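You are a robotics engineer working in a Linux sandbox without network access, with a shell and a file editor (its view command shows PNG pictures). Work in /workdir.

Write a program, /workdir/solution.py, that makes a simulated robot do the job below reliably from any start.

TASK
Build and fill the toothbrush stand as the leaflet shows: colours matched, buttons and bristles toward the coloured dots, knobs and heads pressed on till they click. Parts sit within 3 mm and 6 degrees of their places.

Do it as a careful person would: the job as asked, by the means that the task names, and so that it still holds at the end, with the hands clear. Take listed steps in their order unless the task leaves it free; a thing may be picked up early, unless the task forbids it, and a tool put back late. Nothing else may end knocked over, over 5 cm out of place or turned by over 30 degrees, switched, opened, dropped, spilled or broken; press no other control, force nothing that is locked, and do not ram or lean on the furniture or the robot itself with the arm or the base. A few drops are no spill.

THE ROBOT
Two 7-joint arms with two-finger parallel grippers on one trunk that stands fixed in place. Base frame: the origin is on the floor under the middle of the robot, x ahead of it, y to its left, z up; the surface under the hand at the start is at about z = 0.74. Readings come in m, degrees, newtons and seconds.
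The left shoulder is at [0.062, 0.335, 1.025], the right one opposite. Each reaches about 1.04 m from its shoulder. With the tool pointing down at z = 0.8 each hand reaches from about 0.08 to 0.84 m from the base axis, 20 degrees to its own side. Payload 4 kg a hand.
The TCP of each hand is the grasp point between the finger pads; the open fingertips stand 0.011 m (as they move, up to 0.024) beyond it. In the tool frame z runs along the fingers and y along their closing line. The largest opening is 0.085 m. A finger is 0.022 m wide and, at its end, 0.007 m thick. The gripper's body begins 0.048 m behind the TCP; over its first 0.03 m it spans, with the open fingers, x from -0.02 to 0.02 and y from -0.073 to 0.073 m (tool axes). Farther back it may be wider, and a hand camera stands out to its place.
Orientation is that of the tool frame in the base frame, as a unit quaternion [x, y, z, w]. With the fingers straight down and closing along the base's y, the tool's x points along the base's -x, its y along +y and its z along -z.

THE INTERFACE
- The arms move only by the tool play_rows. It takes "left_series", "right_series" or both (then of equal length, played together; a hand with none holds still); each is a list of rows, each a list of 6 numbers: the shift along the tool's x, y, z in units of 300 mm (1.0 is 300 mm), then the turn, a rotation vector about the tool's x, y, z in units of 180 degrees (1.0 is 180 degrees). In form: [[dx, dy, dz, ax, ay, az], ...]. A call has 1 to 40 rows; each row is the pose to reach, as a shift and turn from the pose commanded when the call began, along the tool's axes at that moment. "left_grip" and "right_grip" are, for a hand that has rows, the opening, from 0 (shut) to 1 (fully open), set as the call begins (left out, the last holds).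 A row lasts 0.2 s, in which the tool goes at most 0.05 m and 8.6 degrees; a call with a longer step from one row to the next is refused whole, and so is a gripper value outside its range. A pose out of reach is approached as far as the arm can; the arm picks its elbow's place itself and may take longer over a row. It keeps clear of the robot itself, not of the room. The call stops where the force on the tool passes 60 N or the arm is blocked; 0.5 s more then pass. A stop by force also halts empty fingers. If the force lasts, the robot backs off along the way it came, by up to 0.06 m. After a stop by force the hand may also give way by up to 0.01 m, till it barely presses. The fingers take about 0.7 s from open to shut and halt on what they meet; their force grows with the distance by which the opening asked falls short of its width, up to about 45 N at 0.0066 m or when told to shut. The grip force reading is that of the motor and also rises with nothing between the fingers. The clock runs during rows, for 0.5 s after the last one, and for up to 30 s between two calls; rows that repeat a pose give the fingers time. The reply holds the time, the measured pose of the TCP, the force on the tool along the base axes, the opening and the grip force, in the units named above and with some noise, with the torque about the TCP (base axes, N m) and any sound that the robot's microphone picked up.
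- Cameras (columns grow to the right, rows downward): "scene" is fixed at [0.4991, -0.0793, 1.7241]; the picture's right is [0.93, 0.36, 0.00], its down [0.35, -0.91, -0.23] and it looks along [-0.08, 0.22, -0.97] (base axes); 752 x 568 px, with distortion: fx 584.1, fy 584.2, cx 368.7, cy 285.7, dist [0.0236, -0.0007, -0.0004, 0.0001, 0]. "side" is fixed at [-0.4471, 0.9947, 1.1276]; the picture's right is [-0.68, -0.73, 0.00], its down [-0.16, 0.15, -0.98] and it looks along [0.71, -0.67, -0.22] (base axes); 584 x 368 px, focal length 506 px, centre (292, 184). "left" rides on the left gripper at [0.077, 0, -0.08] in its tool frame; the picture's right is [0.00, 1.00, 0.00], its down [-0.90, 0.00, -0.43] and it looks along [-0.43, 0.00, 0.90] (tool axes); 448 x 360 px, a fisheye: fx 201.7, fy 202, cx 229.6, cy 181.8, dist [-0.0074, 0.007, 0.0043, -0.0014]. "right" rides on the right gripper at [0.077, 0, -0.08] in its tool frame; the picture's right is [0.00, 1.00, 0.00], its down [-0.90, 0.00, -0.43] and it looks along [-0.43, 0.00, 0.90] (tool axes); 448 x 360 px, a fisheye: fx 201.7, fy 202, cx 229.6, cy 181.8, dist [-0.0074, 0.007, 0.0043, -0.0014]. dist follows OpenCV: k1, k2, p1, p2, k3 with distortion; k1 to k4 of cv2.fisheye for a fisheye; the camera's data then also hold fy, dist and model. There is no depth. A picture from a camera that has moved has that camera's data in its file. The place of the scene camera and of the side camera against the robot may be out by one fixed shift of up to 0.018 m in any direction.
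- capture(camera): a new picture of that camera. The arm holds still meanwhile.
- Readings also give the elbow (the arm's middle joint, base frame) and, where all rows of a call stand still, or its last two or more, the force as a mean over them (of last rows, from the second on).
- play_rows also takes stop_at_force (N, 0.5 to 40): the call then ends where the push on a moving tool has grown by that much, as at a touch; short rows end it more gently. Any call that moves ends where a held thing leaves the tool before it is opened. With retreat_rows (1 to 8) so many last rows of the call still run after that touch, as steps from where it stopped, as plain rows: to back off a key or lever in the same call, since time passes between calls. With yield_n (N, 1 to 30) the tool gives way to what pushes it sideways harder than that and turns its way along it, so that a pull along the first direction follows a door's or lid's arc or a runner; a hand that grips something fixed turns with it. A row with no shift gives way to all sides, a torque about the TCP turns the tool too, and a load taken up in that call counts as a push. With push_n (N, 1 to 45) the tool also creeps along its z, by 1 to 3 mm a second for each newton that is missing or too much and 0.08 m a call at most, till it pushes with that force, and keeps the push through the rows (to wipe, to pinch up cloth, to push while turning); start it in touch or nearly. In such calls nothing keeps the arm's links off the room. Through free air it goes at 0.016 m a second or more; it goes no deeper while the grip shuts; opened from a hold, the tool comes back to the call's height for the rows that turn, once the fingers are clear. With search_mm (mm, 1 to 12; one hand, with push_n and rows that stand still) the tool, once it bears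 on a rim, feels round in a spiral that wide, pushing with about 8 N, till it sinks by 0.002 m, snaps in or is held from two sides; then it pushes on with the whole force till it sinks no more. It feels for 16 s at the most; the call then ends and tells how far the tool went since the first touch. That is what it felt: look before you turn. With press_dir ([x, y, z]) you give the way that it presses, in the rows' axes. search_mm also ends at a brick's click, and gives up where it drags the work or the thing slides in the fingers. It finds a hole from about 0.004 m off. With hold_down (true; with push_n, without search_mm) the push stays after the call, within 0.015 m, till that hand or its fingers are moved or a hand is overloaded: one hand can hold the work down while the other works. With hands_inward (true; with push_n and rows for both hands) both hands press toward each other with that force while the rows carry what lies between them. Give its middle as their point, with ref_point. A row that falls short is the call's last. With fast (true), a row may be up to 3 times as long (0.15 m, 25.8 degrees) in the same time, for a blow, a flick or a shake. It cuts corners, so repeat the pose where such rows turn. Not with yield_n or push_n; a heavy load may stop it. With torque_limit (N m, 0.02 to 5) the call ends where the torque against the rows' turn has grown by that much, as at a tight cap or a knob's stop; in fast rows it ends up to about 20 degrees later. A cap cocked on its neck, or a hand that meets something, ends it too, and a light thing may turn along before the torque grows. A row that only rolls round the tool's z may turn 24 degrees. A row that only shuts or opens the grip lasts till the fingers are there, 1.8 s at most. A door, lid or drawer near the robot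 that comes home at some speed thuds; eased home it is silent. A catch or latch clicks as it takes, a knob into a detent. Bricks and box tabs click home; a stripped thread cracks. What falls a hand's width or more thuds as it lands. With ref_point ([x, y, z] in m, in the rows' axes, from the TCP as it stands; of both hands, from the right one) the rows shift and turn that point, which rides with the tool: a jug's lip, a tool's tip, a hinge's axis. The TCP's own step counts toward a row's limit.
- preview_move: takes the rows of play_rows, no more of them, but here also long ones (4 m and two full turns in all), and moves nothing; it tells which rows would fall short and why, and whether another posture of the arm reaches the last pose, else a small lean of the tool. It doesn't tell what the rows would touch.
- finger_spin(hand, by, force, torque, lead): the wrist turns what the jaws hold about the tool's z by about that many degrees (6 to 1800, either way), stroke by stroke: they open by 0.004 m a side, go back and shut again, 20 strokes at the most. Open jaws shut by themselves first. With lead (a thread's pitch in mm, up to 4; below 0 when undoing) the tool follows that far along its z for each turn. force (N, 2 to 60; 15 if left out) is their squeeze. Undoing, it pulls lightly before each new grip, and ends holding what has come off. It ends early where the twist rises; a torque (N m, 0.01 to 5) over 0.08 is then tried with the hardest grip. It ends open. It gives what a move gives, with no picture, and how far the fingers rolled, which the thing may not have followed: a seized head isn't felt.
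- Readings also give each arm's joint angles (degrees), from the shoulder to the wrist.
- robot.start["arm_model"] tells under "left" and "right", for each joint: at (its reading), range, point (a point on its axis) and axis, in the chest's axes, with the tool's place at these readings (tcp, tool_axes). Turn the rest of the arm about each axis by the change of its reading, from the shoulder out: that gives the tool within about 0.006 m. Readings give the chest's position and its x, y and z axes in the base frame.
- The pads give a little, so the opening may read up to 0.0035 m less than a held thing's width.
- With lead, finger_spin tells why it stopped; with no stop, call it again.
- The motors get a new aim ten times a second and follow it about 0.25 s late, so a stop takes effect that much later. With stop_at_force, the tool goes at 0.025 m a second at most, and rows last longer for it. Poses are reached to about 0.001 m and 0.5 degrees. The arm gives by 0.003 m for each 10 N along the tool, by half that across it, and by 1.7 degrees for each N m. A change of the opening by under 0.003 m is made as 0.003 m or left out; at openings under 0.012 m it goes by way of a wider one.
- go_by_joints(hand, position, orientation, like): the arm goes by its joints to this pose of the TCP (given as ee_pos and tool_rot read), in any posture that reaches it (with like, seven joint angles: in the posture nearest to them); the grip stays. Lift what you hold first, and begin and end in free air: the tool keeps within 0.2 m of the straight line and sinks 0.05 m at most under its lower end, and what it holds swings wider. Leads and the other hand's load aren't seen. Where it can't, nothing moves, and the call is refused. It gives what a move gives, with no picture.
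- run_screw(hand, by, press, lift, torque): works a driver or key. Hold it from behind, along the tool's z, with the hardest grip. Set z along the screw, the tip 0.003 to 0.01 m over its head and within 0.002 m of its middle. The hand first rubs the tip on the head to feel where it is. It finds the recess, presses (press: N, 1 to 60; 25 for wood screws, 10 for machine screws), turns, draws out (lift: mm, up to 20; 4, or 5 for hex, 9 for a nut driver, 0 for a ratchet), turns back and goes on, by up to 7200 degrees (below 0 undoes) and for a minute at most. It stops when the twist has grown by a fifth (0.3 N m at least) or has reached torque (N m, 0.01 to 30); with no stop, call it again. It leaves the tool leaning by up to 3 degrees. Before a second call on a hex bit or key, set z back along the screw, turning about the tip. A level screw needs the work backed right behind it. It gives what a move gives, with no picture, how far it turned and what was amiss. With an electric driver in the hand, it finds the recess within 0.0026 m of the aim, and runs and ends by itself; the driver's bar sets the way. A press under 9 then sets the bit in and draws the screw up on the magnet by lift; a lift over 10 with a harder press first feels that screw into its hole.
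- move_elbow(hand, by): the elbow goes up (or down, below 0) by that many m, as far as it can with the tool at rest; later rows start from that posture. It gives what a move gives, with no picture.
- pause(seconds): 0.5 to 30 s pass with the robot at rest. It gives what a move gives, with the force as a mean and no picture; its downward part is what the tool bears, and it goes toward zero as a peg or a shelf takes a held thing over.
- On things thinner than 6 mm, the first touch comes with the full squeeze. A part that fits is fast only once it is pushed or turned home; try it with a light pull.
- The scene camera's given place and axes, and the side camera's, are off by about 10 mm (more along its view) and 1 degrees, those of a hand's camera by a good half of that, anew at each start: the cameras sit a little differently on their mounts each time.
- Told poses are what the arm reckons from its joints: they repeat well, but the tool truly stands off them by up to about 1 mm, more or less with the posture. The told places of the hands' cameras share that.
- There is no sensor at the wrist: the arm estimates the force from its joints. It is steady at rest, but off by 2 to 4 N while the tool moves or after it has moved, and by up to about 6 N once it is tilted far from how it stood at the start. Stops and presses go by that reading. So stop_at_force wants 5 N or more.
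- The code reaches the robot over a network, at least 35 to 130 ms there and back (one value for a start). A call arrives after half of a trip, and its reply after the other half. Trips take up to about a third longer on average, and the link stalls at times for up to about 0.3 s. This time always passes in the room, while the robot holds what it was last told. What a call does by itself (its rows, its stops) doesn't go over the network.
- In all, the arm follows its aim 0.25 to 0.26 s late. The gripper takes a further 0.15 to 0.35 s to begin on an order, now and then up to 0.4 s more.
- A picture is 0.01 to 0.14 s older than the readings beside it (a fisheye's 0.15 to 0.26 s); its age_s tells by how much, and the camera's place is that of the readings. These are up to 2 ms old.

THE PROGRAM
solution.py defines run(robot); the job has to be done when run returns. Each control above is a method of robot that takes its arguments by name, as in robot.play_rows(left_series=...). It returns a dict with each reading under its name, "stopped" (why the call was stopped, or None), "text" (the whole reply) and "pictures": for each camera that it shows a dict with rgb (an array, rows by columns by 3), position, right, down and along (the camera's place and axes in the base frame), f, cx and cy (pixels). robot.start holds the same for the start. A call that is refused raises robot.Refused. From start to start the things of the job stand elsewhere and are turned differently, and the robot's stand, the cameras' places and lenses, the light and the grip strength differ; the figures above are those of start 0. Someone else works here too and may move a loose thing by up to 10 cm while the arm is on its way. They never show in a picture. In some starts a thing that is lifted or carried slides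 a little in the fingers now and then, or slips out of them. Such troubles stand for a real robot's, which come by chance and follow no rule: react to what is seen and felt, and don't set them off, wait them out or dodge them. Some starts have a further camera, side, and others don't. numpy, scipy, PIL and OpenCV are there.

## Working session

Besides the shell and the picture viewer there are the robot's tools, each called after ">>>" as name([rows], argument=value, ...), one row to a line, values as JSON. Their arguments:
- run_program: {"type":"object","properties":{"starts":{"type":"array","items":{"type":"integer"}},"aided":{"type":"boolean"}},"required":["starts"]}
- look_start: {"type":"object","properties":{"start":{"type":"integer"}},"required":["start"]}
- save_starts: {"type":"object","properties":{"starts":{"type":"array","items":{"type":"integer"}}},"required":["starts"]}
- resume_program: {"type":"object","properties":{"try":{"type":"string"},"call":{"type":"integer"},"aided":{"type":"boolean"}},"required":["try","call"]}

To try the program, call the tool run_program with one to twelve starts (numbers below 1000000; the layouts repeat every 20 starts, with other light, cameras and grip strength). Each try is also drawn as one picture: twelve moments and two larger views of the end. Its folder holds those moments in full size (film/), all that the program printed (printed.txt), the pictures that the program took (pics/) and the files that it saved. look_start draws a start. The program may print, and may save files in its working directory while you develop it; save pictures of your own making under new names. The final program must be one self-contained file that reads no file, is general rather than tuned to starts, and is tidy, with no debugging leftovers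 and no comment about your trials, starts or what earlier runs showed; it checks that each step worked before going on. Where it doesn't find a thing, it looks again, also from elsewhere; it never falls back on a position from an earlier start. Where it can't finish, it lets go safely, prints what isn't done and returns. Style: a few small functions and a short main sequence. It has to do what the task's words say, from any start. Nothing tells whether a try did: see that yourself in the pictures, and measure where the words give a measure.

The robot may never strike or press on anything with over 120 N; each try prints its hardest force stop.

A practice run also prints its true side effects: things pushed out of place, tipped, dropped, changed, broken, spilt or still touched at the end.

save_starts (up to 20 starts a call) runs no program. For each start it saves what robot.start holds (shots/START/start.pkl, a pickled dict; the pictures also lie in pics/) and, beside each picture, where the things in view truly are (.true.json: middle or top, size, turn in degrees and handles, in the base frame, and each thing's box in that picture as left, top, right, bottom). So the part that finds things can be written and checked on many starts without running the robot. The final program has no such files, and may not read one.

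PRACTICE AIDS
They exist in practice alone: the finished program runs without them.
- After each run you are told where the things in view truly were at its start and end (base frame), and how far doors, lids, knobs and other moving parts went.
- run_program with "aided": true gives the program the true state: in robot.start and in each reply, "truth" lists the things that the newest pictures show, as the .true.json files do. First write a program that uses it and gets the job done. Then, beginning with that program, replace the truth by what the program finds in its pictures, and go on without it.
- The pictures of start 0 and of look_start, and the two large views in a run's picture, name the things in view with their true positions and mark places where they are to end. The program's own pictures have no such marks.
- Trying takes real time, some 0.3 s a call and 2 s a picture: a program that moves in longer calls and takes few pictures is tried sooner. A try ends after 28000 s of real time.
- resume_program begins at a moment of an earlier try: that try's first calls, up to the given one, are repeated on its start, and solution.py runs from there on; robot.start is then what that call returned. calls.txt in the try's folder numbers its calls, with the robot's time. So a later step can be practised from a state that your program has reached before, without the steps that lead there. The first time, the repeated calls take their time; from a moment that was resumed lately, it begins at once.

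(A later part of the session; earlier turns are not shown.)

>>> run_program(starts=[140,141,142,143,144,145,146,147,148,149,150,151])

```text
start 140: the program ran to its end; ended at 1094 s after 655 calls; force stops 0; side effects: none; picture: runs/047_start140/film.png
truly, at the start (base frame, m): square post middle [0.405, -0.059, 0.796], turned -90.0 degrees; square post middle [0.405, -0.121, 0.796], turned -90.0 degrees; brush rail middle [0.301, 0.118, 0.745], turned -85.0 degrees; blue drip cup middle [0.549, 0.169, 0.751], turned 57.0 degrees; blue toothbrush handle middle [0.5, 0.413, 0.824], turned -78.0 degrees; green drip cup middle [0.572, 0.322, 0.751], turned -92.0 degrees; green toothbrush handle middle [0.5, 0.529, 0.824], turned -115.0 degrees; red drip cup middle [0.274, 0.52, 0.751], turned -83.0 degrees; red toothbrush handle middle [0.5, 0.355, 0.824], turned -60.0 degrees; purple drip cup middle [0.355, 0.447, 0.751], turned 120.0 degrees; purple toothbrush handle middle [0.5, 0.471, 0.824], turned -98.0 degrees; rinsing beaker middle [0.29, 0.356, 0.776], turned 15.0 degrees; mint toothpaste middle [0.564, 0.04, 0.795], turned -20.0 degrees; sand timer middle [0.289, -0.158, 0.78], turned 139.0 degrees; post knob middle [0.567, -0.126, 0.75], turned -75.0 degrees; post knob middle [0.293, -0.093, 0.75], turned 110.0 degrees
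truly, at the end (base frame, m): square post middle [0.454, 0.278, 0.8], turned 90.0 degrees; square post middle [0.454, 0.022, 0.8], turned -90.0 degrees; brush rail middle [0.454, 0.15, 0.835], turned -90.0 degrees; blue drip cup middle [0.454, 0.227, 0.759], turned 57.0 degrees; blue toothbrush handle middle [0.454, 0.227, 0.831], turned -92.0 degrees; green drip cup middle [0.454, 0.175, 0.759], turned -120.0 degrees; green toothbrush handle middle [0.454, 0.175, 0.831], turned -89.0 degrees; red drip cup middle [0.453, 0.124, 0.759], turned -83.0 degrees; red toothbrush handle middle [0.454, 0.123, 0.831], turned -90.0 degrees; purple drip cup middle [0.454, 0.073, 0.759], turned 60.0 degrees; purple toothbrush handle middle [0.454, 0.073, 0.831], turned -90.0 degrees; rinsing beaker middle [0.388, 0.235, 0.784], turned -179.0 degrees; mint toothpaste middle [0.386, 0.151, 0.803], turned -91.0 degrees; sand timer middle [0.387, 0.07, 0.788], turned 141.0 degrees; post knob middle [0.454, 0.022, 0.851], turned -74.0 degrees; post knob middle [0.454, 0.278, 0.851], turned 111.0 degrees
cpu 73 clock 1094 placed 20 | green cup@119:it is not between the | post@208:2pecks

start 141: the program ran to its end; ended at 1268 s after 790 calls; force stops 0; side effects: none; picture: runs/047_start141/film.png
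truly, at the start (base frame, m): square post middle [0.455, -0.259, 0.796], turned -90.0 degrees; square post middle [0.455, -0.321, 0.796], turned -90.0 degrees; brush rail middle [0.317, -0.118, 0.745], turned -78.0 degrees; blue drip cup middle [0.427, 0.289, 0.751], turned -17.0 degrees; blue toothbrush handle middle [0.55, 0.213, 0.824], turned -78.0 degrees; green drip cup middle [0.332, 0.108, 0.751], turned -94.0 degrees; green toothbrush handle middle [0.55, 0.329, 0.824], turned -115.0 degrees; red drip cup middle [0.709, 0.215, 0.751], turned -106.0 degrees; red toothbrush handle middle [0.55, 0.155, 0.824], turned -60.0 degrees; purple drip cup middle [0.28, 0.263, 0.751], turned 3.0 degrees; purple toothbrush handle middle [0.55, 0.271, 0.824], turned -98.0 degrees; rinsing beaker middle [0.645, 0.026, 0.776], turned 64.0 degrees; mint toothpaste middle [0.433, -0.381, 0.795], turned -49.0 degrees; sand timer middle [0.64, -0.15, 0.78], turned -82.0 degrees; post knob middle [0.525, -0.45, 0.75], turned -173.0 degrees; post knob middle [0.283, -0.317, 0.75], turned 129.0 degrees
truly, at the end (base frame, m): square post middle [0.504, 0.079, 0.8], turned 90.0 degrees; square post middle [0.504, -0.177, 0.8], turned -180.0 degrees; brush rail middle [0.504, -0.049, 0.835], turned -90.0 degrees; blue drip cup middle [0.503, 0.029, 0.759], turned -17.0 degrees; blue toothbrush handle middle [0.504, 0.029, 0.831], turned -91.0 degrees; green drip cup middle [0.504, -0.024, 0.759], turned -94.0 degrees; green toothbrush handle middle [0.504, -0.024, 0.831], turned -89.0 degrees; red drip cup middle [0.504, -0.075, 0.759], turned -106.0 degrees; red toothbrush handle middle [0.503, -0.075, 0.831], turned -90.0 degrees; purple drip cup middle [0.504, -0.127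, 0.759], turned 109.0 degrees; purple toothbrush handle middle [0.504, -0.127, 0.831], turned -91.0 degrees; rinsing beaker middle [0.437, 0.035, 0.784], turned -6.0 degrees; mint toothpaste middle [0.436, -0.05, 0.803], turned -88.0 degrees; sand timer middle [0.437, -0.129, 0.788], turned -127.0 degrees; post knob middle [0.504, -0.177, 0.851], turned -168.0 degrees; post knob middle [0.504, 0.079, 0.851], turned 84.0 degrees
cpu 70 clock 1268 placed 20 | post@224:16pecks 4pecks | tube@653:slid 16pecks slid it does not go in setdown

start 142: the program ran to its end; ended at 983 s after 627 calls; force stops 0; side effects: none; picture: runs/047_start142/film.png
truly, at the start (base frame, m): square post middle [0.405, -0.159, 0.796], turned -90.0 degrees; square post middle [0.405, -0.221, 0.796], turned -90.0 degrees; brush rail middle [0.261, 0.049, 0.745], turned -79.0 degrees; blue drip cup middle [0.424, 0.482, 0.751], turned -10.0 degrees; blue toothbrush handle middle [0.5, 0.313, 0.824], turned -78.0 degrees; green drip cup middle [0.42, 0.365, 0.751], turned -179.0 degrees; green toothbrush handle middle [0.5, 0.429, 0.824], turned -115.0 degrees; red drip cup middle [0.231, 0.372, 0.751], turned 56.0 degrees; red toothbrush handle middle [0.5, 0.255, 0.824], turned -60.0 degrees; purple drip cup middle [0.401, 0.263, 0.751], turned 34.0 degrees; purple toothbrush handle middle [0.5, 0.371, 0.824], turned -98.0 degrees; rinsing beaker middle [0.58, 0.296, 0.776], turned 55.0 degrees; mint toothpaste middle [0.581, -0.093, 0.795], turned -81.0 degrees; sand timer middle [0.458, -0.263, 0.78], turned 136.0 degrees; post knob middle [0.276, -0.179, 0.75], turned 24.0 degrees; post knob middle [0.553, -0.003, 0.75], turned 11.0 degrees
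truly, at the end (base frame, m): square post middle [0.454, 0.178, 0.8], turned 89.0 degrees; square post middle [0.454, -0.078, 0.8], turned 91.0 degrees; brush rail middle [0.454, 0.051, 0.835], turned -90.0 degrees; blue drip cup middle [0.454, 0.129, 0.759], turned -41.0 degrees; blue toothbrush handle middle [0.453, 0.129, 0.831], turned -90.0 degrees; green drip cup middle [0.453, 0.075, 0.759], turned 136.0 degrees; green toothbrush handle middle [0.454, 0.077, 0.831], turned -88.0 degrees; red drip cup middle [0.454, 0.024, 0.759], turned 56.0 degrees; red toothbrush handle middle [0.454, 0.025, 0.831], turned -89.0 degrees; purple drip cup middle [0.454, -0.028, 0.759], turned 21.0 degrees; purple toothbrush handle middle [0.454, -0.027, 0.831], turned -90.0 degrees; rinsing beaker middle [0.387, 0.135, 0.784], turned 40.0 degrees; mint toothpaste middle [0.387, 0.049, 0.803], turned -90.0 degrees; sand timer middle [0.387, -0.029, 0.788], turned -149.0 degrees; post knob middle [0.454, -0.078, 0.851], turned 24.0 degrees; post knob middle [0.454, 0.178, 0.851], turned 12.0 degrees
cpu 81 clock 983 placed 20 | post@195:3pecks | rail@235:it slipped out of the [409 50 765]/0

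start 143: the program ran to its end; ended at 1484 s after 868 calls; force stops 0; side effects: none; picture: runs/047_start143/film.png
truly, at the start (base frame, m): square post middle [0.405, -0.159, 0.796], turned -90.0 degrees; square post middle [0.405, -0.221, 0.796], turned -90.0 degrees; brush rail middle [0.287, 0.044, 0.745], turned -89.0 degrees; blue drip cup middle [0.296, 0.443, 0.751], turned 79.0 degrees; blue toothbrush handle middle [0.5, 0.313, 0.824], turned -78.0 degrees; green drip cup middle [0.546, 0.132, 0.751], turned 154.0 degrees; green toothbrush handle middle [0.5, 0.429, 0.824], turned -115.0 degrees; red drip cup middle [0.404, 0.357, 0.751], turned 127.0 degrees; red toothbrush handle middle [0.5, 0.255, 0.824], turned -60.0 degrees; purple drip cup middle [0.581, 0.377, 0.751], turned 58.0 degrees; purple toothbrush handle middle [0.5, 0.371, 0.824], turned -98.0 degrees; rinsing beaker middle [0.246, 0.249, 0.776], turned -166.0 degrees; mint toothpaste middle [0.594, -0.308, 0.795], turned 125.0 degrees; sand timer middle [0.641, -0.198, 0.78], turned -15.0 degrees; post knob middle [0.418, -0.36, 0.75], turned 111.0 degrees; post knob middle [0.351, -0.285, 0.75], turned -131.0 degrees
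truly, at the end (base frame, m): square post middle [0.454, 0.178, 0.8], turned 90.0 degrees; square post middle [0.454, -0.078, 0.8], turned -90.0 degrees; brush rail middle [0.454, 0.05, 0.835], turned -90.0 degrees; blue drip cup middle [0.454, 0.129, 0.759], turned 94.0 degrees; blue toothbrush handle middle [0.455, 0.129, 0.831], turned -90.0 degrees; green drip cup middle [0.454, 0.076, 0.759], turned 155.0 degrees; green toothbrush handle middle [0.454, 0.075, 0.831], turned -89.0 degrees; red drip cup middle [0.453, 0.024, 0.759], turned 127.0 degrees; red toothbrush handle middle [0.454, 0.024, 0.831], turned -90.0 degrees; purple drip cup middle [0.453, -0.028, 0.759], turned -1.0 degrees; purple toothbrush handle middle [0.453, -0.028, 0.831], turned -90.0 degrees; rinsing beaker middle [0.387, 0.134, 0.784], turned 44.0 degrees; mint toothpaste middle [0.386, 0.05, 0.803], turned -90.0 degrees; sand timer middle [0.387, -0.029, 0.788], turned -58.0 degrees; post knob middle [0.454, -0.078, 0.851], turned 111.0 degrees; post knob middle [0.454, 0.178, 0.851], turned 154.0 degrees
cpu 130 clock 1484 placed 20 | tube@572:it slipped out of the [564 -256 757]/90 [564 -255 757]/90 it slipped out of the [565 -255 757]/90 [564 -255 757]/90 it slipped out of the [564 -255 756]/90 [578 -299 758]/90 [578 -299 757]/90 setdown [317 -310 756]/90 [317 -310 757]/90 setdown [319 -439 741]/0 [319 -438 741]/0

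start 144: the program ran to its end; ended at 984 s after 626 calls; force stops 0; side effects: none; picture: runs/047_start144/film.png
truly, at the start (base frame, m): square post middle [0.405, -0.209, 0.796], turned -90.0 degrees; square post middle [0.405, -0.271, 0.796], turned -90.0 degrees; brush rail middle [0.275, -0.075, 0.745], turned 84.0 degrees; blue drip cup middle [0.58, 0.267, 0.751], turned -39.0 degrees; blue toothbrush handle middle [0.5, 0.263, 0.824], turned -78.0 degrees; green drip cup middle [0.408, 0.319, 0.751], turned 22.0 degrees; green toothbrush handle middle [0.5, 0.379, 0.824], turned -115.0 degrees; red drip cup middle [0.269, 0.382, 0.751], turned 128.0 degrees; red toothbrush handle middle [0.5, 0.205, 0.824], turned -60.0 degrees; purple drip cup middle [0.326, 0.281, 0.751], turned -142.0 degrees; purple toothbrush handle middle [0.5, 0.321, 0.824], turned -98.0 degrees; rinsing beaker middle [0.698, 0.284, 0.776], turned -103.0 degrees; mint toothpaste middle [0.393, -0.356, 0.795], turned -32.0 degrees; sand timer middle [0.261, -0.308, 0.78], turned -116.0 degrees; post knob middle [0.541, -0.139, 0.75], turned 144.0 degrees; post knob middle [0.581, -0.353, 0.75], turned -134.0 degrees
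truly, at the end (base frame, m): square post middle [0.454, 0.128, 0.8], turned 90.0 degrees; square post middle [0.454, -0.128, 0.8], turned -90.0 degrees; brush rail middle [0.453, 0.0, 0.835], turned 90.0 degrees; blue drip cup middle [0.454, 0.078, 0.759], turned -114.0 degrees; blue toothbrush handle middle [0.454, 0.077, 0.831], turned -90.0 degrees; green drip cup middle [0.454, 0.027, 0.759], turned 37.0 degrees; green toothbrush handle middle [0.454, 0.027, 0.831], turned -90.0 degrees; red drip cup middle [0.454, -0.025, 0.759], turned 129.0 degrees; red toothbrush handle middle [0.453, -0.025, 0.831], turned -90.0 degrees; purple drip cup middle [0.453, -0.078, 0.759], turned 174.0 degrees; purple toothbrush handle middle [0.453, -0.079, 0.831], turned -90.0 degrees; rinsing beaker middle [0.386, 0.085, 0.784], turned -119.0 degrees; mint toothpaste middle [0.387, 0.0, 0.803], turned -93.0 degrees; sand timer middle [0.387, -0.081, 0.788], turned 35.0 degrees; post knob middle [0.454, 0.128, 0.851], turned 85.0 degrees; post knob middle [0.454, -0.128, 0.851], turned -137.0 degrees
cpu 74 clock 984 placed 20

start 145: the program ran to its end; ended at 1043 s after 621 calls; force stops 0; side effects: none; picture: runs/047_start145/film.png
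truly, at the start (base frame, m): square post middle [0.405, -0.259, 0.796], turned -90.0 degrees; square post middle [0.405, -0.321, 0.796], turned -90.0 degrees; brush rail middle [0.292, -0.009, 0.745], turned -84.0 degrees; blue drip cup middle [0.262, 0.18, 0.751], turned -125.0 degrees; blue toothbrush handle middle [0.5, 0.213, 0.824], turned -78.0 degrees; green drip cup middle [0.593, 0.265, 0.751], turned -147.0 degrees; green toothbrush handle middle [0.5, 0.329, 0.824], turned -115.0 degrees; red drip cup middle [0.33, 0.256, 0.751], turned 80.0 degrees; red toothbrush handle middle [0.5, 0.155, 0.824], turned -60.0 degrees; purple drip cup middle [0.53, 0.423, 0.751], turned -177.0 degrees; purple toothbrush handle middle [0.5, 0.271, 0.824], turned -98.0 degrees; rinsing beaker middle [0.366, 0.372, 0.776], turned -70.0 degrees; mint toothpaste middle [0.601, -0.426, 0.795], turned -60.0 degrees; sand timer middle [0.338, -0.361, 0.78], turned -82.0 degrees; post knob middle [0.56, -0.251, 0.75], turned -64.0 degrees; post knob middle [0.26, -0.278, 0.75], turned -74.0 degrees
truly, at the end (base frame, m): square post middle [0.454, 0.078, 0.8], turned -180.0 degrees; square post middle [0.454, -0.178, 0.8], turned 90.0 degrees; brush rail middle [0.454, -0.05, 0.835], turned -90.0 degrees; blue drip cup middle [0.454, 0.029, 0.759], turned -126.0 degrees; blue toothbrush handle middle [0.454, 0.03, 0.831], turned -90.0 degrees; green drip cup middle [0.454, -0.024, 0.759], turned -161.0 degrees; green toothbrush handle middle [0.454, -0.025, 0.831], turned -90.0 degrees; red drip cup middle [0.454, -0.076, 0.759], turned 81.0 degrees; red toothbrush handle middle [0.454, -0.075, 0.831], turned -90.0 degrees; purple drip cup middle [0.454, -0.127, 0.759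], turned -178.0 degrees; purple toothbrush handle middle [0.454, -0.127, 0.831], turned -90.0 degrees; rinsing beaker middle [0.387, 0.035, 0.784], turned 64.0 degrees; mint toothpaste middle [0.387, -0.051, 0.803], turned -89.0 degrees; sand timer middle [0.387, -0.129, 0.788], turned 142.0 degrees; post knob middle [0.454, 0.078, 0.851], turned -68.0 degrees; post knob middle [0.454, -0.178, 0.851], turned -74.0 degrees
cpu 69 clock 1043 placed 20

start 146: the program ran to its end; ended at 1086 s after 711 calls; force stops 0; side effects: none; picture: runs/047_start146/film.png
truly, at the start (base frame, m): square post middle [0.405, -0.209, 0.796], turned -90.0 degrees; square post middle [0.405, -0.271, 0.796], turned -90.0 degrees; brush rail middle [0.261, 0.069, 0.745], turned -97.0 degrees; blue drip cup middle [0.273, 0.438, 0.751], turned 162.0 degrees; blue toothbrush handle middle [0.5, 0.263, 0.824], turned -78.0 degrees; green drip cup middle [0.642, 0.367, 0.751], turned -62.0 degrees; green toothbrush handle middle [0.5, 0.379, 0.824], turned -115.0 degrees; red drip cup middle [0.567, 0.102, 0.751], turned -148.0 degrees; red toothbrush handle middle [0.5, 0.205, 0.824], turned -60.0 degrees; purple drip cup middle [0.569, 0.222, 0.751], turned -54.0 degrees; purple toothbrush handle middle [0.5, 0.321, 0.824], turned -98.0 degrees; rinsing beaker middle [0.346, 0.346, 0.776], turned -77.0 degrees; mint toothpaste middle [0.26, -0.44, 0.795], turned -45.0 degrees; sand timer middle [0.284, -0.26, 0.78], turned -96.0 degrees; post knob middle [0.35, -0.293, 0.75], turned 108.0 degrees; post knob middle [0.581, -0.281, 0.75], turned -140.0 degrees
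truly, at the end (base frame, m): square post middle [0.454, 0.128, 0.8], turned -90.0 degrees; square post middle [0.454, -0.128, 0.8], turned -90.0 degrees; brush rail middle [0.453, 0.0, 0.835], turned -90.0 degrees; blue drip cup middle [0.454, 0.078, 0.759], turned 37.0 degrees; blue toothbrush handle middle [0.454, 0.078, 0.831], turned -91.0 degrees; green drip cup middle [0.454, 0.025, 0.759], turned -63.0 degrees; green toothbrush handle middle [0.453, 0.025, 0.831], turned -90.0 degrees; red drip cup middle [0.454, -0.026, 0.759], turned -103.0 degrees; red toothbrush handle middle [0.453, -0.027, 0.831], turned -91.0 degrees; purple drip cup middle [0.453, -0.078, 0.759], turned 6.0 degrees; purple toothbrush handle middle [0.453, -0.079, 0.831], turned -90.0 degrees; rinsing beaker middle [0.387, 0.085, 0.784], turned 58.0 degrees; mint toothpaste middle [0.387, -0.001, 0.803], turned -91.0 degrees; sand timer middle [0.387, -0.079, 0.788], turned 23.0 degrees; post knob middle [0.454, -0.128, 0.851], turned 104.0 degrees; post knob middle [0.454, 0.128, 0.851], turned -140.0 degrees
cpu 74 clock 1086 placed 20 | blue cup@142:it is not between the | post@216:3pecks | green head@472:slid 14pecks | purple head@616:2pecks slid

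start 147: the program ran to its end; ended at 1025 s after 630 calls; force stops 0; side effects: none; picture: runs/047_start147/film.png
truly, at the start (base frame, m): square post middle [0.505, -0.109, 0.796], turned -90.0 degrees; square post middle [0.505, -0.171, 0.796], turned -90.0 degrees; brush rail middle [0.352, 0.088, 0.745], turned -85.0 degrees; blue drip cup middle [0.772, 0.398, 0.751], turned 141.0 degrees; blue toothbrush handle middle [0.6, 0.363, 0.824], turned -78.0 degrees; green drip cup middle [0.513, 0.518, 0.751], turned 34.0 degrees; green toothbrush handle middle [0.6, 0.479, 0.824], turned -115.0 degrees; red drip cup middle [0.533, 0.421, 0.751], turned -6.0 degrees; red toothbrush handle middle [0.6, 0.305, 0.824], turned -60.0 degrees; purple drip cup middle [0.458, 0.339, 0.751], turned 91.0 degrees; purple toothbrush handle middle [0.6, 0.421, 0.824], turned -98.0 degrees; rinsing beaker middle [0.407, 0.466, 0.776], turned -144.0 degrees; mint toothpaste middle [0.423, -0.238, 0.795], turned 39.0 degrees; sand timer middle [0.427, -0.162, 0.78], turned 62.0 degrees; post knob middle [0.34, -0.134, 0.75], turned 23.0 degrees; post knob middle [0.425, -0.097, 0.75], turned 89.0 degrees
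truly, at the end (base frame, m): square post middle [0.554, 0.228, 0.8], turned -90.0 degrees; square post middle [0.554, -0.028, 0.8], turned -90.0 degrees; brush rail middle [0.554, 0.1, 0.835], turned -90.0 degrees; blue drip cup middle [0.554, 0.179, 0.759], turned 67.0 degrees; blue toothbrush handle middle [0.555, 0.179, 0.831], turned -90.0 degrees; green drip cup middle [0.553, 0.126, 0.759], turned 4.0 degrees; green toothbrush handle middle [0.554, 0.125, 0.831], turned -88.0 degrees; red drip cup middle [0.555, 0.074, 0.759], turned 9.0 degrees; red toothbrush handle middle [0.555, 0.075, 0.831], turned -89.0 degrees; purple drip cup middle [0.555, 0.022, 0.759], turned 91.0 degrees; purple toothbrush handle middle [0.555, 0.023, 0.831], turned -90.0 degrees; rinsing beaker middle [0.487, 0.185, 0.784], turned -54.0 degrees; mint toothpaste middle [0.486, 0.1, 0.803], turned -90.0 degrees; sand timer middle [0.487, 0.02, 0.788], turned 139.0 degrees; post knob middle [0.554, -0.028, 0.851], turned 22.0 degrees; post knob middle [0.554, 0.228, 0.851], turned 89.0 degrees
cpu 66 clock 1025 placed 20

start 148: the program ran to its end; ended at 940 s after 615 calls; force stops 0; side effects: none; picture: runs/047_start148/film.png
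truly, at the start (base frame, m): square post middle [0.405, -0.209, 0.796], turned -90.0 degrees; square post middle [0.405, -0.271, 0.796], turned -90.0 degrees; brush rail middle [0.234, -0.106, 0.745], turned 94.0 degrees; blue drip cup middle [0.387, 0.352, 0.751], turned 21.0 degrees; blue toothbrush handle middle [0.5, 0.263, 0.824], turned -78.0 degrees; green drip cup middle [0.313, 0.269, 0.751], turned 137.0 degrees; green toothbrush handle middle [0.5, 0.379, 0.824], turned -115.0 degrees; red drip cup middle [0.236, 0.302, 0.751], turned -128.0 degrees; red toothbrush handle middle [0.5, 0.205, 0.824], turned -60.0 degrees; purple drip cup middle [0.429, 0.438, 0.751], turned 135.0 degrees; purple toothbrush handle middle [0.5, 0.321, 0.824], turned -98.0 degrees; rinsing beaker middle [0.277, 0.177, 0.776], turned 154.0 degrees; mint toothpaste middle [0.31, -0.176, 0.795], turned -106.0 degrees; sand timer middle [0.493, -0.415, 0.78], turned -7.0 degrees; post knob middle [0.663, -0.267, 0.75], turned 35.0 degrees; post knob middle [0.339, -0.349, 0.75], turned 94.0 degrees
truly, at the end (base frame, m): square post middle [0.454, 0.128, 0.8], turned -90.0 degrees; square post middle [0.454, -0.128, 0.8], turned -90.0 degrees; brush rail middle [0.454, 0.0, 0.835], turned 90.0 degrees; blue drip cup middle [0.454, 0.077, 0.759], turned -23.0 degrees; blue toothbrush handle middle [0.454, 0.078, 0.831], turned -93.0 degrees; green drip cup middle [0.454, 0.026, 0.759], turned -163.0 degrees; green toothbrush handle middle [0.454, 0.026, 0.831], turned -90.0 degrees; red drip cup middle [0.453, -0.026, 0.759], turned -128.0 degrees; red toothbrush handle middle [0.454, -0.026, 0.831], turned -90.0 degrees; purple drip cup middle [0.454, -0.078, 0.759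], turned 105.0 degrees; purple toothbrush handle middle [0.454, -0.078, 0.831], turned -90.0 degrees; rinsing beaker middle [0.387, 0.085, 0.784], turned 154.0 degrees; mint toothpaste middle [0.386, 0.0, 0.803], turned -90.0 degrees; sand timer middle [0.387, -0.08, 0.788], turned 83.0 degrees; post knob middle [0.454, 0.128, 0.851], turned 34.0 degrees; post knob middle [0.454, -0.128, 0.851], turned 95.0 degrees
cpu 69 clock 940 placed 20 | post@195:3pecks 3pecks

start 149: the program ran to its end; ended at 1028 s after 641 calls; force stops 1, the hardest at 61 N; side effects: none; picture: runs/047_start149/film.png
truly, at the start (base frame, m): square post middle [0.455, -0.209, 0.796], turned -90.0 degrees; square post middle [0.455, -0.271, 0.796], turned -90.0 degrees; brush rail middle [0.334, 0.055, 0.745], turned -95.0 degrees; blue drip cup middle [0.362, 0.317, 0.751], turned 98.0 degrees; blue toothbrush handle middle [0.55, 0.263, 0.824], turned -78.0 degrees; green drip cup middle [0.418, 0.232, 0.751], turned 14.0 degrees; green toothbrush handle middle [0.55, 0.379, 0.824], turned -115.0 degrees; red drip cup middle [0.471, 0.355, 0.751], turned 50.0 degrees; red toothbrush handle middle [0.55, 0.205, 0.824], turned -60.0 degrees; purple drip cup middle [0.707, 0.283, 0.751], turned 115.0 degrees; purple toothbrush handle middle [0.55, 0.321, 0.824], turned -98.0 degrees; rinsing beaker middle [0.603, 0.45, 0.776], turned 37.0 degrees; mint toothpaste middle [0.709, -0.302, 0.795], turned -109.0 degrees; sand timer middle [0.597, -0.096, 0.78], turned -60.0 degrees; post knob middle [0.398, -0.323, 0.75], turned -139.0 degrees; post knob middle [0.496, -0.18, 0.75], turned 26.0 degrees
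truly, at the end (base frame, m): square post middle [0.504, 0.128, 0.8], turned 89.0 degrees; square post middle [0.504, -0.128, 0.8], turned -90.0 degrees; brush rail middle [0.504, 0.0, 0.835], turned -90.0 degrees; blue drip cup middle [0.505, 0.078, 0.759], turned 143.0 degrees; blue toothbrush handle middle [0.506, 0.078, 0.831], turned -91.0 degrees; green drip cup middle [0.504, 0.026, 0.759], turned 14.0 degrees; green toothbrush handle middle [0.504, 0.025, 0.831], turned -89.0 degrees; red drip cup middle [0.504, -0.025, 0.759], turned 35.0 degrees; red toothbrush handle middle [0.504, -0.025, 0.831], turned -90.0 degrees; purple drip cup middle [0.505, -0.077, 0.759], turned 115.0 degrees; purple toothbrush handle middle [0.505, -0.078, 0.831], turned -90.0 degrees; rinsing beaker middle [0.437, 0.085, 0.784], turned 51.0 degrees; mint toothpaste middle [0.437, 0.0, 0.803], turned -90.0 degrees; sand timer middle [0.437, -0.079, 0.788], turned -106.0 degrees; post knob middle [0.504, -0.128, 0.851], turned -139.0 degrees; post knob middle [0.504, 0.128, 0.851], turned 32.0 degrees
cpu 70 clock 1028 placed 20 | post@218:3pecks | timer@614:3pecks

start 150: the program ran to its end; ended at 982 s after 633 calls; force stops 0; side effects: none; picture: runs/047_start150/film.png
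truly, at the start (base frame, m): square post middle [0.455, -0.209, 0.796], turned -90.0 degrees; square post middle [0.455, -0.271, 0.796], turned -90.0 degrees; brush rail middle [0.314, 0.093, 0.745], turned -92.0 degrees; blue drip cup middle [0.646, 0.345, 0.751], turned 151.0 degrees; blue toothbrush handle middle [0.55, 0.263, 0.824], turned -78.0 degrees; green drip cup middle [0.387, 0.206, 0.751], turned 157.0 degrees; green toothbrush handle middle [0.55, 0.379, 0.824], turned -115.0 degrees; red drip cup middle [0.62, 0.002, 0.751], turned 103.0 degrees; red toothbrush handle middle [0.55, 0.205, 0.824], turned -60.0 degrees; purple drip cup middle [0.582, -0.129, 0.751], turned 101.0 degrees; purple toothbrush handle middle [0.55, 0.321, 0.824], turned -98.0 degrees; rinsing beaker middle [0.303, 0.383, 0.776], turned -4.0 degrees; mint toothpaste middle [0.636, -0.233, 0.795], turned -39.0 degrees; sand timer middle [0.491, -0.466, 0.78], turned 11.0 degrees; post knob middle [0.366, -0.392, 0.75], turned -13.0 degrees; post knob middle [0.378, -0.309, 0.75], turned -11.0 degrees
truly, at the end (base frame, m): square post middle [0.504, 0.128, 0.8], turned 0.0 degrees; square post middle [0.504, -0.128, 0.8], turned -90.0 degrees; brush rail middle [0.504, 0.0, 0.835], turned -90.0 degrees; blue drip cup middle [0.504, 0.079, 0.759], turned 150.0 degrees; blue toothbrush handle middle [0.504, 0.079, 0.831], turned -90.0 degrees; green drip cup middle [0.504, 0.026, 0.759], turned 112.0 degrees; green toothbrush handle middle [0.505, 0.027, 0.831], turned -90.0 degrees; red drip cup middle [0.504, -0.026, 0.759], turned 103.0 degrees; red toothbrush handle middle [0.504, -0.026, 0.831], turned -90.0 degrees; purple drip cup middle [0.504, -0.078, 0.759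], turned 146.0 degrees; purple toothbrush handle middle [0.505, -0.079, 0.831], turned -91.0 degrees; rinsing beaker middle [0.437, 0.085, 0.784], turned 146.0 degrees; mint toothpaste middle [0.436, -0.001, 0.803], turned -90.0 degrees; sand timer middle [0.437, -0.079, 0.788], turned -49.0 degrees; post knob middle [0.504, -0.128, 0.851], turned -10.0 degrees; post knob middle [0.504, 0.128, 0.851], turned -86.0 degrees
cpu 71 clock 982 placed 20 | post@242:15pecks

start 151: the program ran to its end; ended at 995 s after 632 calls; force stops 0; side effects: none; picture: runs/047_start151/film.png
truly, at the start (base frame, m): square post middle [0.455, -0.209, 0.796], turned -90.0 degrees; square post middle [0.455, -0.271, 0.796], turned -90.0 degrees; brush rail middle [0.344, -0.028, 0.745], turned -93.0 degrees; blue drip cup middle [0.325, 0.228, 0.751], turned 21.0 degrees; blue toothbrush handle middle [0.55, 0.263, 0.824], turned -78.0 degrees; green drip cup middle [0.46, 0.222, 0.751], turned 109.0 degrees; green toothbrush handle middle [0.55, 0.379, 0.824], turned -115.0 degrees; red drip cup middle [0.468, 0.369, 0.751], turned -88.0 degrees; red toothbrush handle middle [0.55, 0.205, 0.824], turned -60.0 degrees; purple drip cup middle [0.363, 0.373, 0.751], turned 89.0 degrees; purple toothbrush handle middle [0.55, 0.321, 0.824], turned -98.0 degrees; rinsing beaker middle [0.656, 0.324, 0.776], turned 149.0 degrees; mint toothpaste middle [0.345, -0.242, 0.795], turned -82.0 degrees; sand timer middle [0.639, -0.449, 0.78], turned 82.0 degrees; post knob middle [0.33, -0.348, 0.75], turned 7.0 degrees; post knob middle [0.62, -0.273, 0.75], turned 50.0 degrees
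truly, at the end (base frame, m): square post middle [0.504, 0.128, 0.8], turned -180.0 degrees; square post middle [0.504, -0.128, 0.8], turned 90.0 degrees; brush rail middle [0.504, 0.001, 0.835], turned -90.0 degrees; blue drip cup middle [0.504, 0.079, 0.759], turned -22.0 degrees; blue toothbrush handle middle [0.504, 0.08, 0.831], turned -92.0 degrees; green drip cup middle [0.504, 0.027, 0.759], turned 139.0 degrees; green toothbrush handle middle [0.504, 0.027, 0.831], turned -90.0 degrees; red drip cup middle [0.504, -0.025, 0.759], turned -89.0 degrees; red toothbrush handle middle [0.503, -0.025, 0.831], turned -90.0 degrees; purple drip cup middle [0.504, -0.078, 0.759], turned 150.0 degrees; purple toothbrush handle middle [0.505, -0.078, 0.831], turned -91.0 degrees; rinsing beaker middle [0.437, 0.084, 0.784], turned 119.0 degrees; mint toothpaste middle [0.437, -0.001, 0.803], turned -90.0 degrees; sand timer middle [0.437, -0.08, 0.788], turned 68.0 degrees; post knob middle [0.504, -0.128, 0.851], turned 22.0 degrees; post knob middle [0.504, 0.128, 0.851], turned 49.0 degrees
cpu 68 clock 995 placed 20 | post@224:7pecks | knob@285:it is not between the slid it is not seen in its
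```

```bash
cd /workdir && f() { ./lg $1 $2 $3 | grep -v "fit standing\|fit fallen\|view \|gap" | sed "s/{'stop_at_force': 7}//; s/q3467.*'stopped.*: /-/" | cut -c1-150; }; f 047_start141 176 240; echo; f 047_start150 195 246; echo; f 047_start151 195 226
```

```text
 178 297 r play {'right_grip': 0.4} [ 453.9 -259.4 899.6] F [-0.3 -1. 1.9] w34.5 g0 q3467 [ 15. 108. 50. -91.] 
 180 298 plan post right grip [-89. -0.] key 90 0 turn 0 tilt 0 > False
 183 306 r play {'right_grip': 0.4} [ 454.6 -260.1 900.1] F [ 0.5 0.2 -1. ] w34.5 g0 q3467 [-29. 107. 51. 65.] 
 185 310 r play  [ 453.6 -259.5 821.2] F [-0.6 0. 1.8] w34.5 g0 q3467 [-24. 113. 38. 60.] 
 187 312 fit take post.outline [40] sup 0.72 d [0.1 0.9 0. ] [0. 0. 0.2] -> [ 454.4 -258.8 745.3] -179.3
 188 313 r play {'right_grip': 0.0} [ 453.7 -259.7 821.2] F [-0.6 0. 2. ] w22.0 g48 q3467 [-24. 113. 38. 59.] 
 192 323 fit seen_in_hand post.outline [41] sup 0.78 d [ 0.5 -0.2 1. ] [-0. 0.1 -0. ] -> [503.3 75.9 799.1] 0.1
 192 323 fit seen_in_hand post.outline [41] sup 0.87 d [ 0.9 -0.1 0.8] [-0.5 0.1 0.1] -> [502.6 75.5 799.3] 0.0
 192 323 inhand [ 0.9 -0.1 0.8] [-0.5 0.1 0.1]
 192 323 fit follow_base marks.<lambda> [41] sup 0.94 d [-0.4 0.8 0.1] [ 0. 0. -0.1] -> [466.6 -50.5 758.7] -0.0
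 192 323 fit seen_goal marks.<lambda> [41] sup 1.00 d [0.1 2. 0. ] [ 0. 0. -0.] -> [502.7 79.5 748.6] -0.0
 194 326 r play  [503.3 81.3 837.3] F [-0.6 0.6 0.6] w22.0 g49 -TOUCH']
 196 328 r play  [502.9 79.4 834.8] F [-0.3 -1.1 1.3] w22.0 g49 -TOUCH']
 198 330 r play  [501.7 82.4 837.2] F [-0.5 -0.6 1.4] w22.0 g48 -TOUCH']
 200 333 r play  [503.5 79.8 834.6] F [ 0.8 -0.3 1. ] w22.0 g48 -TOUCH']
 202 335 r play  [503.3 81.5 837. ] F [0.7 0.2 1.5] w22.0 g49 -TOUCH']
 204 338 r play  [503.8 80.8 836.1] F [ 0. -1.6 2.1] w22.0 g49 -TOUCH']
 206 340 r play  [502.4 82.8 837.4] F [ 0.7 -0.3 2.4] w22.0 g49 -TOUCH']
 208 342 r play  [501.9 82.1 837.2] F [0.1 0.5 1.6] w22.0 g49 -TOUCH']
 210 345 r play  [502.8 80.4 835.7] F [-0.8 1.7 2.3] w22.0 g48 -TOUCH']
 212 347 r play  [500.9 79.3 837.4] F [-0.2 0.8 -0.4] w22.0 g48 -TOUCH']
 214 349 r play  [503.9 79.3 835. ] F [-0.8 0.3 -0.5] w22.0 g49 -TOUCH']
 216 352 r play  [504.3 80.3 835.5] F [-1. 0.1 1.4] w22.0 g49 -TOUCH']
 218 354 r play  [504.7 82.5 837.4] F [0.4 0.4 1.7] w22.0 g49 -TOUCH']
 220 356 r play  [504. 83.6 837.3] F [-1.5 0.1 1.7] w22.0 g49 -TOUCH']
 222 359 r play  [502. 83.6 837.3] F [-0.5 1.1 1.3] w22.0 g49 -TOUCH']
 224 361 r play  [501. 81. 836.6] F [0.6 0.9 1.5] w22.0 g49 -TOUCH']
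 227 365 fit seen_in_hand post.outline [42] sup 0.88 d [ 0.1 0.1 -0.1] [-0. 0.2 0. ] -> [501.8 77.9 800.7] 0.0
 227 365 fit seen_in_hand post.outline [42] sup 0.89 d [ 0.4 0.2 -0.3] [-0. 0.1 0. ] -> [501.7 77.7 800.9] 0.0
 227 365 inhand [ 0.1 0.1 -0.1] [-0. 0.2 0. ]
 227 365 fit follow_base marks.<lambda> [42] sup 0.93 d [0. 0.2 0. ] [-0. 0. 0.2] -> [466.6 -50.3 758.7] 0.1
 227 365 fit seen_goal marks.<lambda> [42] sup 0.67 d [ 0.5 1.3 -0. ] [-0. 0. 0.] -> [502.8 79.1 748.7] 0.1
 229 368 r play  [503.2 82. 837.2] F [-0.4 0. 2. ] w22.0 g49 -TOUCH']
 231 371 r play  [502.4 80.8 836.6] F [-0.8 0.7 1.4] w22.0 g49 -TOUCH']
 233 374 r play  [502.1 80.1 835.9] F [-0.4 0.6 1.4] w22.0 g49 -TOUCH']
 235 377 r play  [503.1 79.9 825.5] F [2. 0.2 3.5] w22.0 g49 -TOUCH']
 236 378 r play {'right_grip': 0.4} [503.1 79.9 825.5] F [1.6 0.6 2.8] w33.6 g0 q3467 [ 12. 68. 62. -126.] 
 239 381 fit follow_base marks.<lambda> [43] sup 0.94 d [-0.1 -0.1 -0. ] [-0. 0. -0.] -> [466.5 -50.4 758.7] 0.1
 239 381 fit inspect post.outline [43] sup 0.75 d [-0.2 -1.3 0. ] [-0. 0. 0.6] -> [502.6 77.8 748.7] 0.8
 239 381 ===== post [ 454.2 -321. 745.1][87.9 0. -0. ]
 239 381 plan post right grip [-92. -0.] key -180 0 turn 0 tilt 0 > False

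 197 315 fit follow_base marks.<lambda> [42] sup 1.00 d [ 0.2 -0.3 -0. ] [-0. -0. 0.] -> [468.5 -1. 759.3] -0.0
 197 315 fit inspect post.outline [42] sup 0.61 d [0.3 0. 0. ] [0. 0. 0.] -> [504.4 127.5 749.2] 90.0
 197 315 ===== post [ 455.1 -271.6 745.6][-1.5 -0. -0. ]
 197 315 plan post right grip [-91. -0.] key -90 0 turn 0 tilt 0 > False
 200 323 r play {'right_grip': 0.4} [ 455.3 -271.3 899.6] F [ 0.4 -1.3 -1. ] w33.6 g0 q3467 [ -8. 108. 49. 75.] 
 202 324 plan post right grip [-89. -0.] key -90 0 turn 0 tilt 0 > False
 204 326 r play {'right_grip': 0.4} [ 455.3 -271.6 899.6] F [ 0.4 -1.1 -0.9] w33.6 g0 q3467 [ -8. 108. 49. 78.] 
 206 331 r play  [ 455.4 -271. 821.4] F [-1. -1.5 0. ] w33.6 g0 q3467 [ -7. 113. 36. 77.] 
 208 332 fit take post.outline [44] sup 0.87 d [-0.2 -0.1 0. ] [ 0. -0. -0.5] -> [ 454.9 -271.8 745.6] 0.4
 209 333 r play {'right_grip': 0.0} [ 455.3 -271.1 821.6] F [-1.1 -1.5 0.2] w22.1 g38 q3467 [ -7. 113. 36. 77.] 
 212 337 fit seen_in_hand post.outline [45] sup 0.61 d [ 0. -0.6 0.3] [-0. -0.1 -0. ] -> [ 504.7 -129.1 800.8] -0.1
 212 337 fit seen_in_hand post.outline [45] sup 0.85 d [ 0.3 -1.1 0.2] [ 0. 0.2 -0.1] -> [ 504.2 -128.4 800.9] -0.1
 212 337 inhand [ 0.3 -1.1 0.2] [ 0. 0.2 -0.1]
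 212 337 fit follow_base marks.<lambda> [45] sup 0.96 d [-0.5 0.2 -0. ] [ 0. -0. -0.1] -> [468.1 -0.8 759.2] -0.2
 212 337 fit seen_goal marks.<lambda> [45] sup 0.90 d [ 1.1 -1. -0. ] [ 0. 0. -0.] -> [ 504.9 -129.9 749.3] -0.2
 214 340 r play  [ 505.9 -128.7 835.8] F [ 0.6 -1.3 0.6] w22.1 g38 -TOUCH']
 216 342 r play  [ 506. -130.6 837.1] F [ 1.1 -0.7 -0.9] w22.1 g39 -TOUCH']
 218 344 r play  [ 504.7 -128.9 835.5] F [1.2 0.3 0.7] w22.1 g39 -TOUCH']
 220 347 r play  [ 506.5 -130.6 837.3] F [ 0.2 -0.8 -0.5] w22.1 g39 -TOUCH']
 222 349 r play  [ 506.5 -130.5 837.2] F [-0.4 -1.3 -1. ] w22.1 g39 -TOUCH']
 224 351 r play  [ 506.2 -128.5 835.7] F [-0.1 -0.6 -0.1] w22.1 g38 -TOUCH']
 226 353 r play  [ 505.7 -128.9 835.9] F [-1.6 -0.4 0.4] w22.1 g38 -TOUCH']
 228 356 r play  [ 505.6 -128.9 835.7] F [-0.9 -0.7 -0.2] w22.1 g39 -TOUCH']
 230 358 r play  [ 504.5 -130.1 837.1] F [ 0.7 -0.3 -1.2] w22.1 g39 -TOUCH']
 232 360 r play  [ 504.9 -131.1 837.3] F [ 0.3 -1.8 0.5] w22.1 g39 -TOUCH']
 234 362 r play  [ 506.9 -131.3 837.2] F [-0.6 -0.1 -1. ] w22.1 g38 -TOUCH']
 236 365 r play  [ 507.4 -129.4 836.7] F [-0.4 -1. -1.4] w22.1 g39 -TOUCH']
 238 367 r play  [ 507.9 -129.4 837.3] F [-0.4 0. -0.8] w22.1 g38 -TOUCH']
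 240 369 r play  [ 506.4 -127.6 835.9] F [-0.1 -1.9 1.3] w22.1 g39 -TOUCH']
 242 372 r play  [ 505.5 -127.9 825.8] F [-0.2 -2.2 0.7] w22.1 g40 -TOUCH']
 243 374 r play {'right_grip': 0.4} [ 505.5 -128. 825.7] F [ 0. -2. 0.4] w33.6 g0 q3467 [-9. 95. 46. 58.] 
 246 376 fit follow_base marks.<lambda> [46] sup 0.97 d [ 0.3 -0.3 -0.1] [0. 0. 0.2] -> [468.4 -1.1 759.2] 0.0
 246 376 fit inspect post.outline [46] sup 0.73 d [-0.3 0.9 0. ] [ 0. -0. 1.] -> [ 504.6 -129. 749.3] 0.8
 246 376 ===== rail [314.6 93.4 741.4][-2.2 0. 0. ]
 246 376 plan rail right grip [-92. 0.] key -90 0 turn 0 tilt 0 > False

 196 319 r play {'right_grip': 0.4} [ 456.9 -269.8 899.4] F [1.3 1. 0.7] w33.6 g0 q3467 [-15. 107. 50. 72.] 
 198 320 plan post right grip [-272. -0.] key -90 0 turn 0 tilt 0 > False
 201 328 r play {'right_grip': 0.4} [ 455.6 -269.8 900. ] F [ 0.6 1.5 -1.1] w33.6 g0 q3467 [ 30. 109. 51. -84.] 
 203 333 r play  [ 455.5 -270.7 820.6] F [-0.6 -0.1 0.7] w33.6 g0 q3467 [ 25. 114. 38. -78.] 
 205 334 fit take post.outline [44] sup 0.84 d [ 0.3 -1.3 -0. ] [ 0. -0. 0.3] -> [ 455.4 -271.9 744.7] 178.6
 206 335 r play {'right_grip': 0.0} [ 455.7 -270.5 821.1] F [-0.7 0.2 1.2] w22.1 g37 q3467 [ 26. 114. 38. -79.] 
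 210 344 fit seen_in_hand post.outline [45] sup 0.85 d [0. 0.3 0. ] [0. 0.1 0. ] -> [ 504. -128.6 801.5] -0.2
 210 344 fit seen_in_hand post.outline [45] sup 0.86 d [ 0.1 0.4 -0. ] [-0. 0.1 -0. ] -> [ 504.1 -128.4 801.6] -0.2
 210 344 inhand [0. 0.3 0. ] [0. 0.1 0. ]
 210 344 fit follow_base marks.<lambda> [45] sup 0.93 d [ 0.6 0.4 -0. ] [-0. 0. -0.1] -> [467.9 -0. 759.2] -0.2
 210 344 fit seen_goal marks.<lambda> [45] sup 0.84 d [ 0.9 -0.6 0. ] [-0. -0. -0.] -> [ 504.4 -128.7 749.2] -0.2
 212 348 r play  [ 503.8 -129.6 835. ] F [-0.3 1.6 -0.2] w22.1 g37 -TOUCH']
 214 350 r play  [ 504.7 -130.3 835.7] F [ 0.7 0.9 -0.6] w22.1 g37 -TOUCH']
 216 352 r play  [ 503.1 -130.9 837. ] F [ 0.2 0. -0.8] w22.1 g37 -TOUCH']
 218 354 r play  [ 504. -130.3 834.5] F [-0.8 2.5 -1.2] w22.1 g37 -TOUCH']
 220 356 r play  [ 504.8 -131.4 837. ] F [ 0.2 -1. -1.4] w22.1 g37 -TOUCH']
 222 359 r play  [ 504.2 -129.7 835. ] F [1.5 0.2 0.7] w22.1 g37 -TOUCH']
 224 362 r play  [ 504.1 -129. 825.2] F [-1.2 0.1 5.5] w22.1 g37 q3467 [-11. 95. 46. 57.] 
 225 363 r play {'right_grip': 0.4} [ 503.9 -129. 825.1] F [ 0. 0.5 -0.4] w33.6 g0 q3467 [-11. 95. 46. 57.] 
```

```bash
cd /workdir && grep -n "60 N\|passed\|blocked" runs/047_start149/log.txt | cut -c1-250; f() { ./lg $1 $2 $3 $4| grep -v "fit standing\|fit fallen\|view \|gap" | sed "s/{'stop_at_force': 7}//; s/q3467.*'stopped.*: /-/" | cut -c1-170; }; n=$(grep "60 N\|passed\|blocked" runs/047_start149/log.txt | head -1 | awk '{print $1}'); f 047_start149 $((n-25)) $((n+10)) all
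```

```text
753: 317  516     l play {'stop_at_force': 40} [497.9 124.3 886.5] F [1.4 0.2 4.1] w0.0 g32 q3467 [-13.  98.  52.  79.] ['stops so far: 1, the hardest at 61 N', 'stopped in row 1 (left hand): the force on the tool passed its limit at 61 N (the readin
 292 488 fit take knob.outline [56] sup 0.75 d [-0.8 -1. -0.1] [0. 0. 0.] -> [ 494.4 -180.8 741.1] 0.0
 293 490 l play {'left_grip': 0.0} [ 491.2 -182.8 770.9] F [ 0.3 -1.2 0.1] w25.5 g40 q3467 [-12. 42. 75. 68.] 
 294 493 l play [504. 125.5 924. ] F [ 1. -0.5 1.1] w25.5 g40 q3467 [-13. 94. 58. 84.] 
 296 494 fit seen_in_hand knob.outline [57] sup 0.77 d [-0.3 -0. -0.4] [ 0. 0. -0.] -> [506.6 128.3 894.3] -0.4
 296 494 fit seen_in_hand knob.outline [57] sup 0.82 d [-1.6 0.1 0.4] [0. 0.1 0. ] -> [507.5 129.2 893.5] -0.4
 296 494 inhand [-1.4 0.1 0.8] [ 0. 0.1 -0. ]
 296 494 fit follow_base marks.<lambda> [57] sup 0.89 d [-1.7 1.5 -0.1] [-0. -0. 0.3] -> [467.3 0.7 757.7] -0.0
 297 495 l play [500. 125.2 888.6] F [ 0.3 -0.1 0.6] w25.5 g40 q3467 [-12. 97. 53. 80.] 
 298 498 l play  [500.2 124.5 871.9] F [0.8 0.4 1.3] w25.5 g40 -TOUCH']
 299 499 l play {'stop_at_force': 40} [499.7 124.6 871.7] F [ 2.2 -0.3 12.2] w25.5 g40 q3467 [-12. 98. 51. 78.] 
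 300 499 l play {'stop_at_force': 40} [500. 124.8 871.9] F [ 2.3 -0.2 16.4] w25.5 g40 q3467 [-12. 98. 51. 79.] 
 301 500 l play {'stop_at_force': 40} [499.7 125. 871.8] F [ 1.9 -0.1 22. ] w25.5 g40 q3467 [-12. 98. 50. 78.] 
 302 501 l play {'stop_at_force': 40} [500.2 125.7 872.1] F [-0.4 -1.5 0.6] w25.5 g40 q3467 [-12. 98. 51. 79.] 
 303 502 l play {'left_grip': 0.518} [500.1 125.5 872.1] F [-0.3 -1.2 0.2] w44.5 g0 q3467 [-12. 98. 51. 79.] 
 304 503 l play [500.8 125.3 899. ] F [ 0.5 -0.3 -0.6] w44.5 g0 q3467 [-13. 96. 55. 81.] 
 305 504 l play [499.4 126.1 901.9] F [0.9 0.1 0. ] w44.5 g0 q3467 [-13. 96. 54. 81.] 
 306 506 l play {'left_grip': 0.0} [499.5 126. 902. ] F [ 1. 0. -0.1] w0.0 g32 q3467 [-13. 96. 55. 81.] 
 307 508 l play  [500.3 124.6 887.2] F [ 0.5 0.3 -0.1] w0.0 g30 -TOUCH']
 308 509 l play {'stop_at_force': 40} [498.5 124.5 886.1] F [ 2.1 -1.8 10.4] w0.0 g29 q3467 [-13. 98. 52. 80.] 
 309 509 l play {'stop_at_force': 40} [498.1 124.3 885.7] F [ 0.5 -2.5 15.6] w0.0 g30 q3467 [-13. 98. 52. 80.] 
 310 510 l play {'stop_at_force': 40} [498.1 124.1 885.6] F [ 0.6 -1.5 22.4] w0.0 g30 q3467 [-13. 98. 52. 79.] 
 311 511 l play {'stop_at_force': 40} [497.9 124.3 885.7] F [ 1.3 -2.5 26.5] w0.0 g30 q3467 [-13. 98. 52. 79.] 
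 312 512 l play {'stop_at_force': 40} [498. 124.4 885.7] F [ 2.3 -2.2 31.3] w0.0 g30 q3467 [-13. 98. 52. 80.] 
 313 512 l play {'stop_at_force': 40} [497.8 124.4 885.6] F [ 1.8 -2. 38.4] w0.0 g30 q3467 [-13. 98. 52. 80.] 
 314 513 l play {'stop_at_force': 40} [497.2 124.3 885.4] F [ 1.9 -1.1 43. ] w0.0 g30 q3467 [-13. 98. 52. 80.] 
 315 514 l play {'stop_at_force': 40} [497. 124.5 885.3] F [ 1.7 -1.4 49.2] w0.0 g29 q3467 [-13. 98. 52. 79.] 
 316 515 l play {'stop_at_force': 40} [497. 124.6 885.2] F [ 1.5 -1.1 54.7] w0.0 g30 q3467 [-13. 98. 52. 80.] 
 317 516 l play {'stop_at_force': 40} [497.9 124.3 886.5] F [1.4 0.2 4.1] w0.0 g32 -the force on the tool passed i
 318 517 l play {'stop_at_force': 40} [499.7 124.2 886.7] F [ 0.3 -0.4 6. ] w0.0 g30 q3467 [-13. 97. 53. 79.] ['stops so far: 1, the hardest at 61 N']
 319 518 l play {'left_grip': 0.518} [499.4 124.3 886.7] F [0.6 0.1 0.7] w44.1 g0 q3467 [-13. 97. 53. 79.] ['stops so far: 1, the hardest at 61 N']
 320 520 l play [500.4 124.8 946.1] F [ 1.4 -0.6 -0.3] w44.1 g0 q3467 [-15. 92. 62. 84.] ['stops so far: 1, the hardest at 61 N']
 321 521 pause ['stops so far: 1, the hardest at 61 N']
 322 521 fit follow_base marks.<lambda> [58] sup 0.92 d [ 0. 0.1 -0.1] [-0. 0. 0.1] -> [467.3 0.9 757.6] 0.1
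 322 521 fit inspect knob.outline [58] sup 0.95 d [1. 0.8 0. ] [-0. 0. -0.] -> [504.4 129.5 839.7] -0.0
 322 521 plan knob left grip [225. -0.] key -135 0 turn 0 tilt 0 > False
 323 525 l play [502.7 127.8 946.9] F [ 0.3 0.8 -0.6] w44.1 g0 q3467 [ 1. 78. 76. 19.] ['stops so far: 1, the hardest at 61 N']
 324 529 l play [503.9 129.5 947. ] F [-0.2 -0.2 -1.4] w44.1 g0 q3467 [ 23. 87. 65. -58.] ['stops so far: 1, the hardest at 61 N']
 325 530 l play {'left_grip': 0.518} [503.9 129.4 947.3] F [-0.2 -0.5 -1.4] w44.1 g0 q3467 [ 23. 87. 65. -58.] ['stops so far: 1, the hardest at 61 N']
 326 531 pause ['stops so far: 1, the hardest at 61 N']
 327 531 plan knob left grip [225. 0.] key -135 0 turn 0 tilt 0 > False
```

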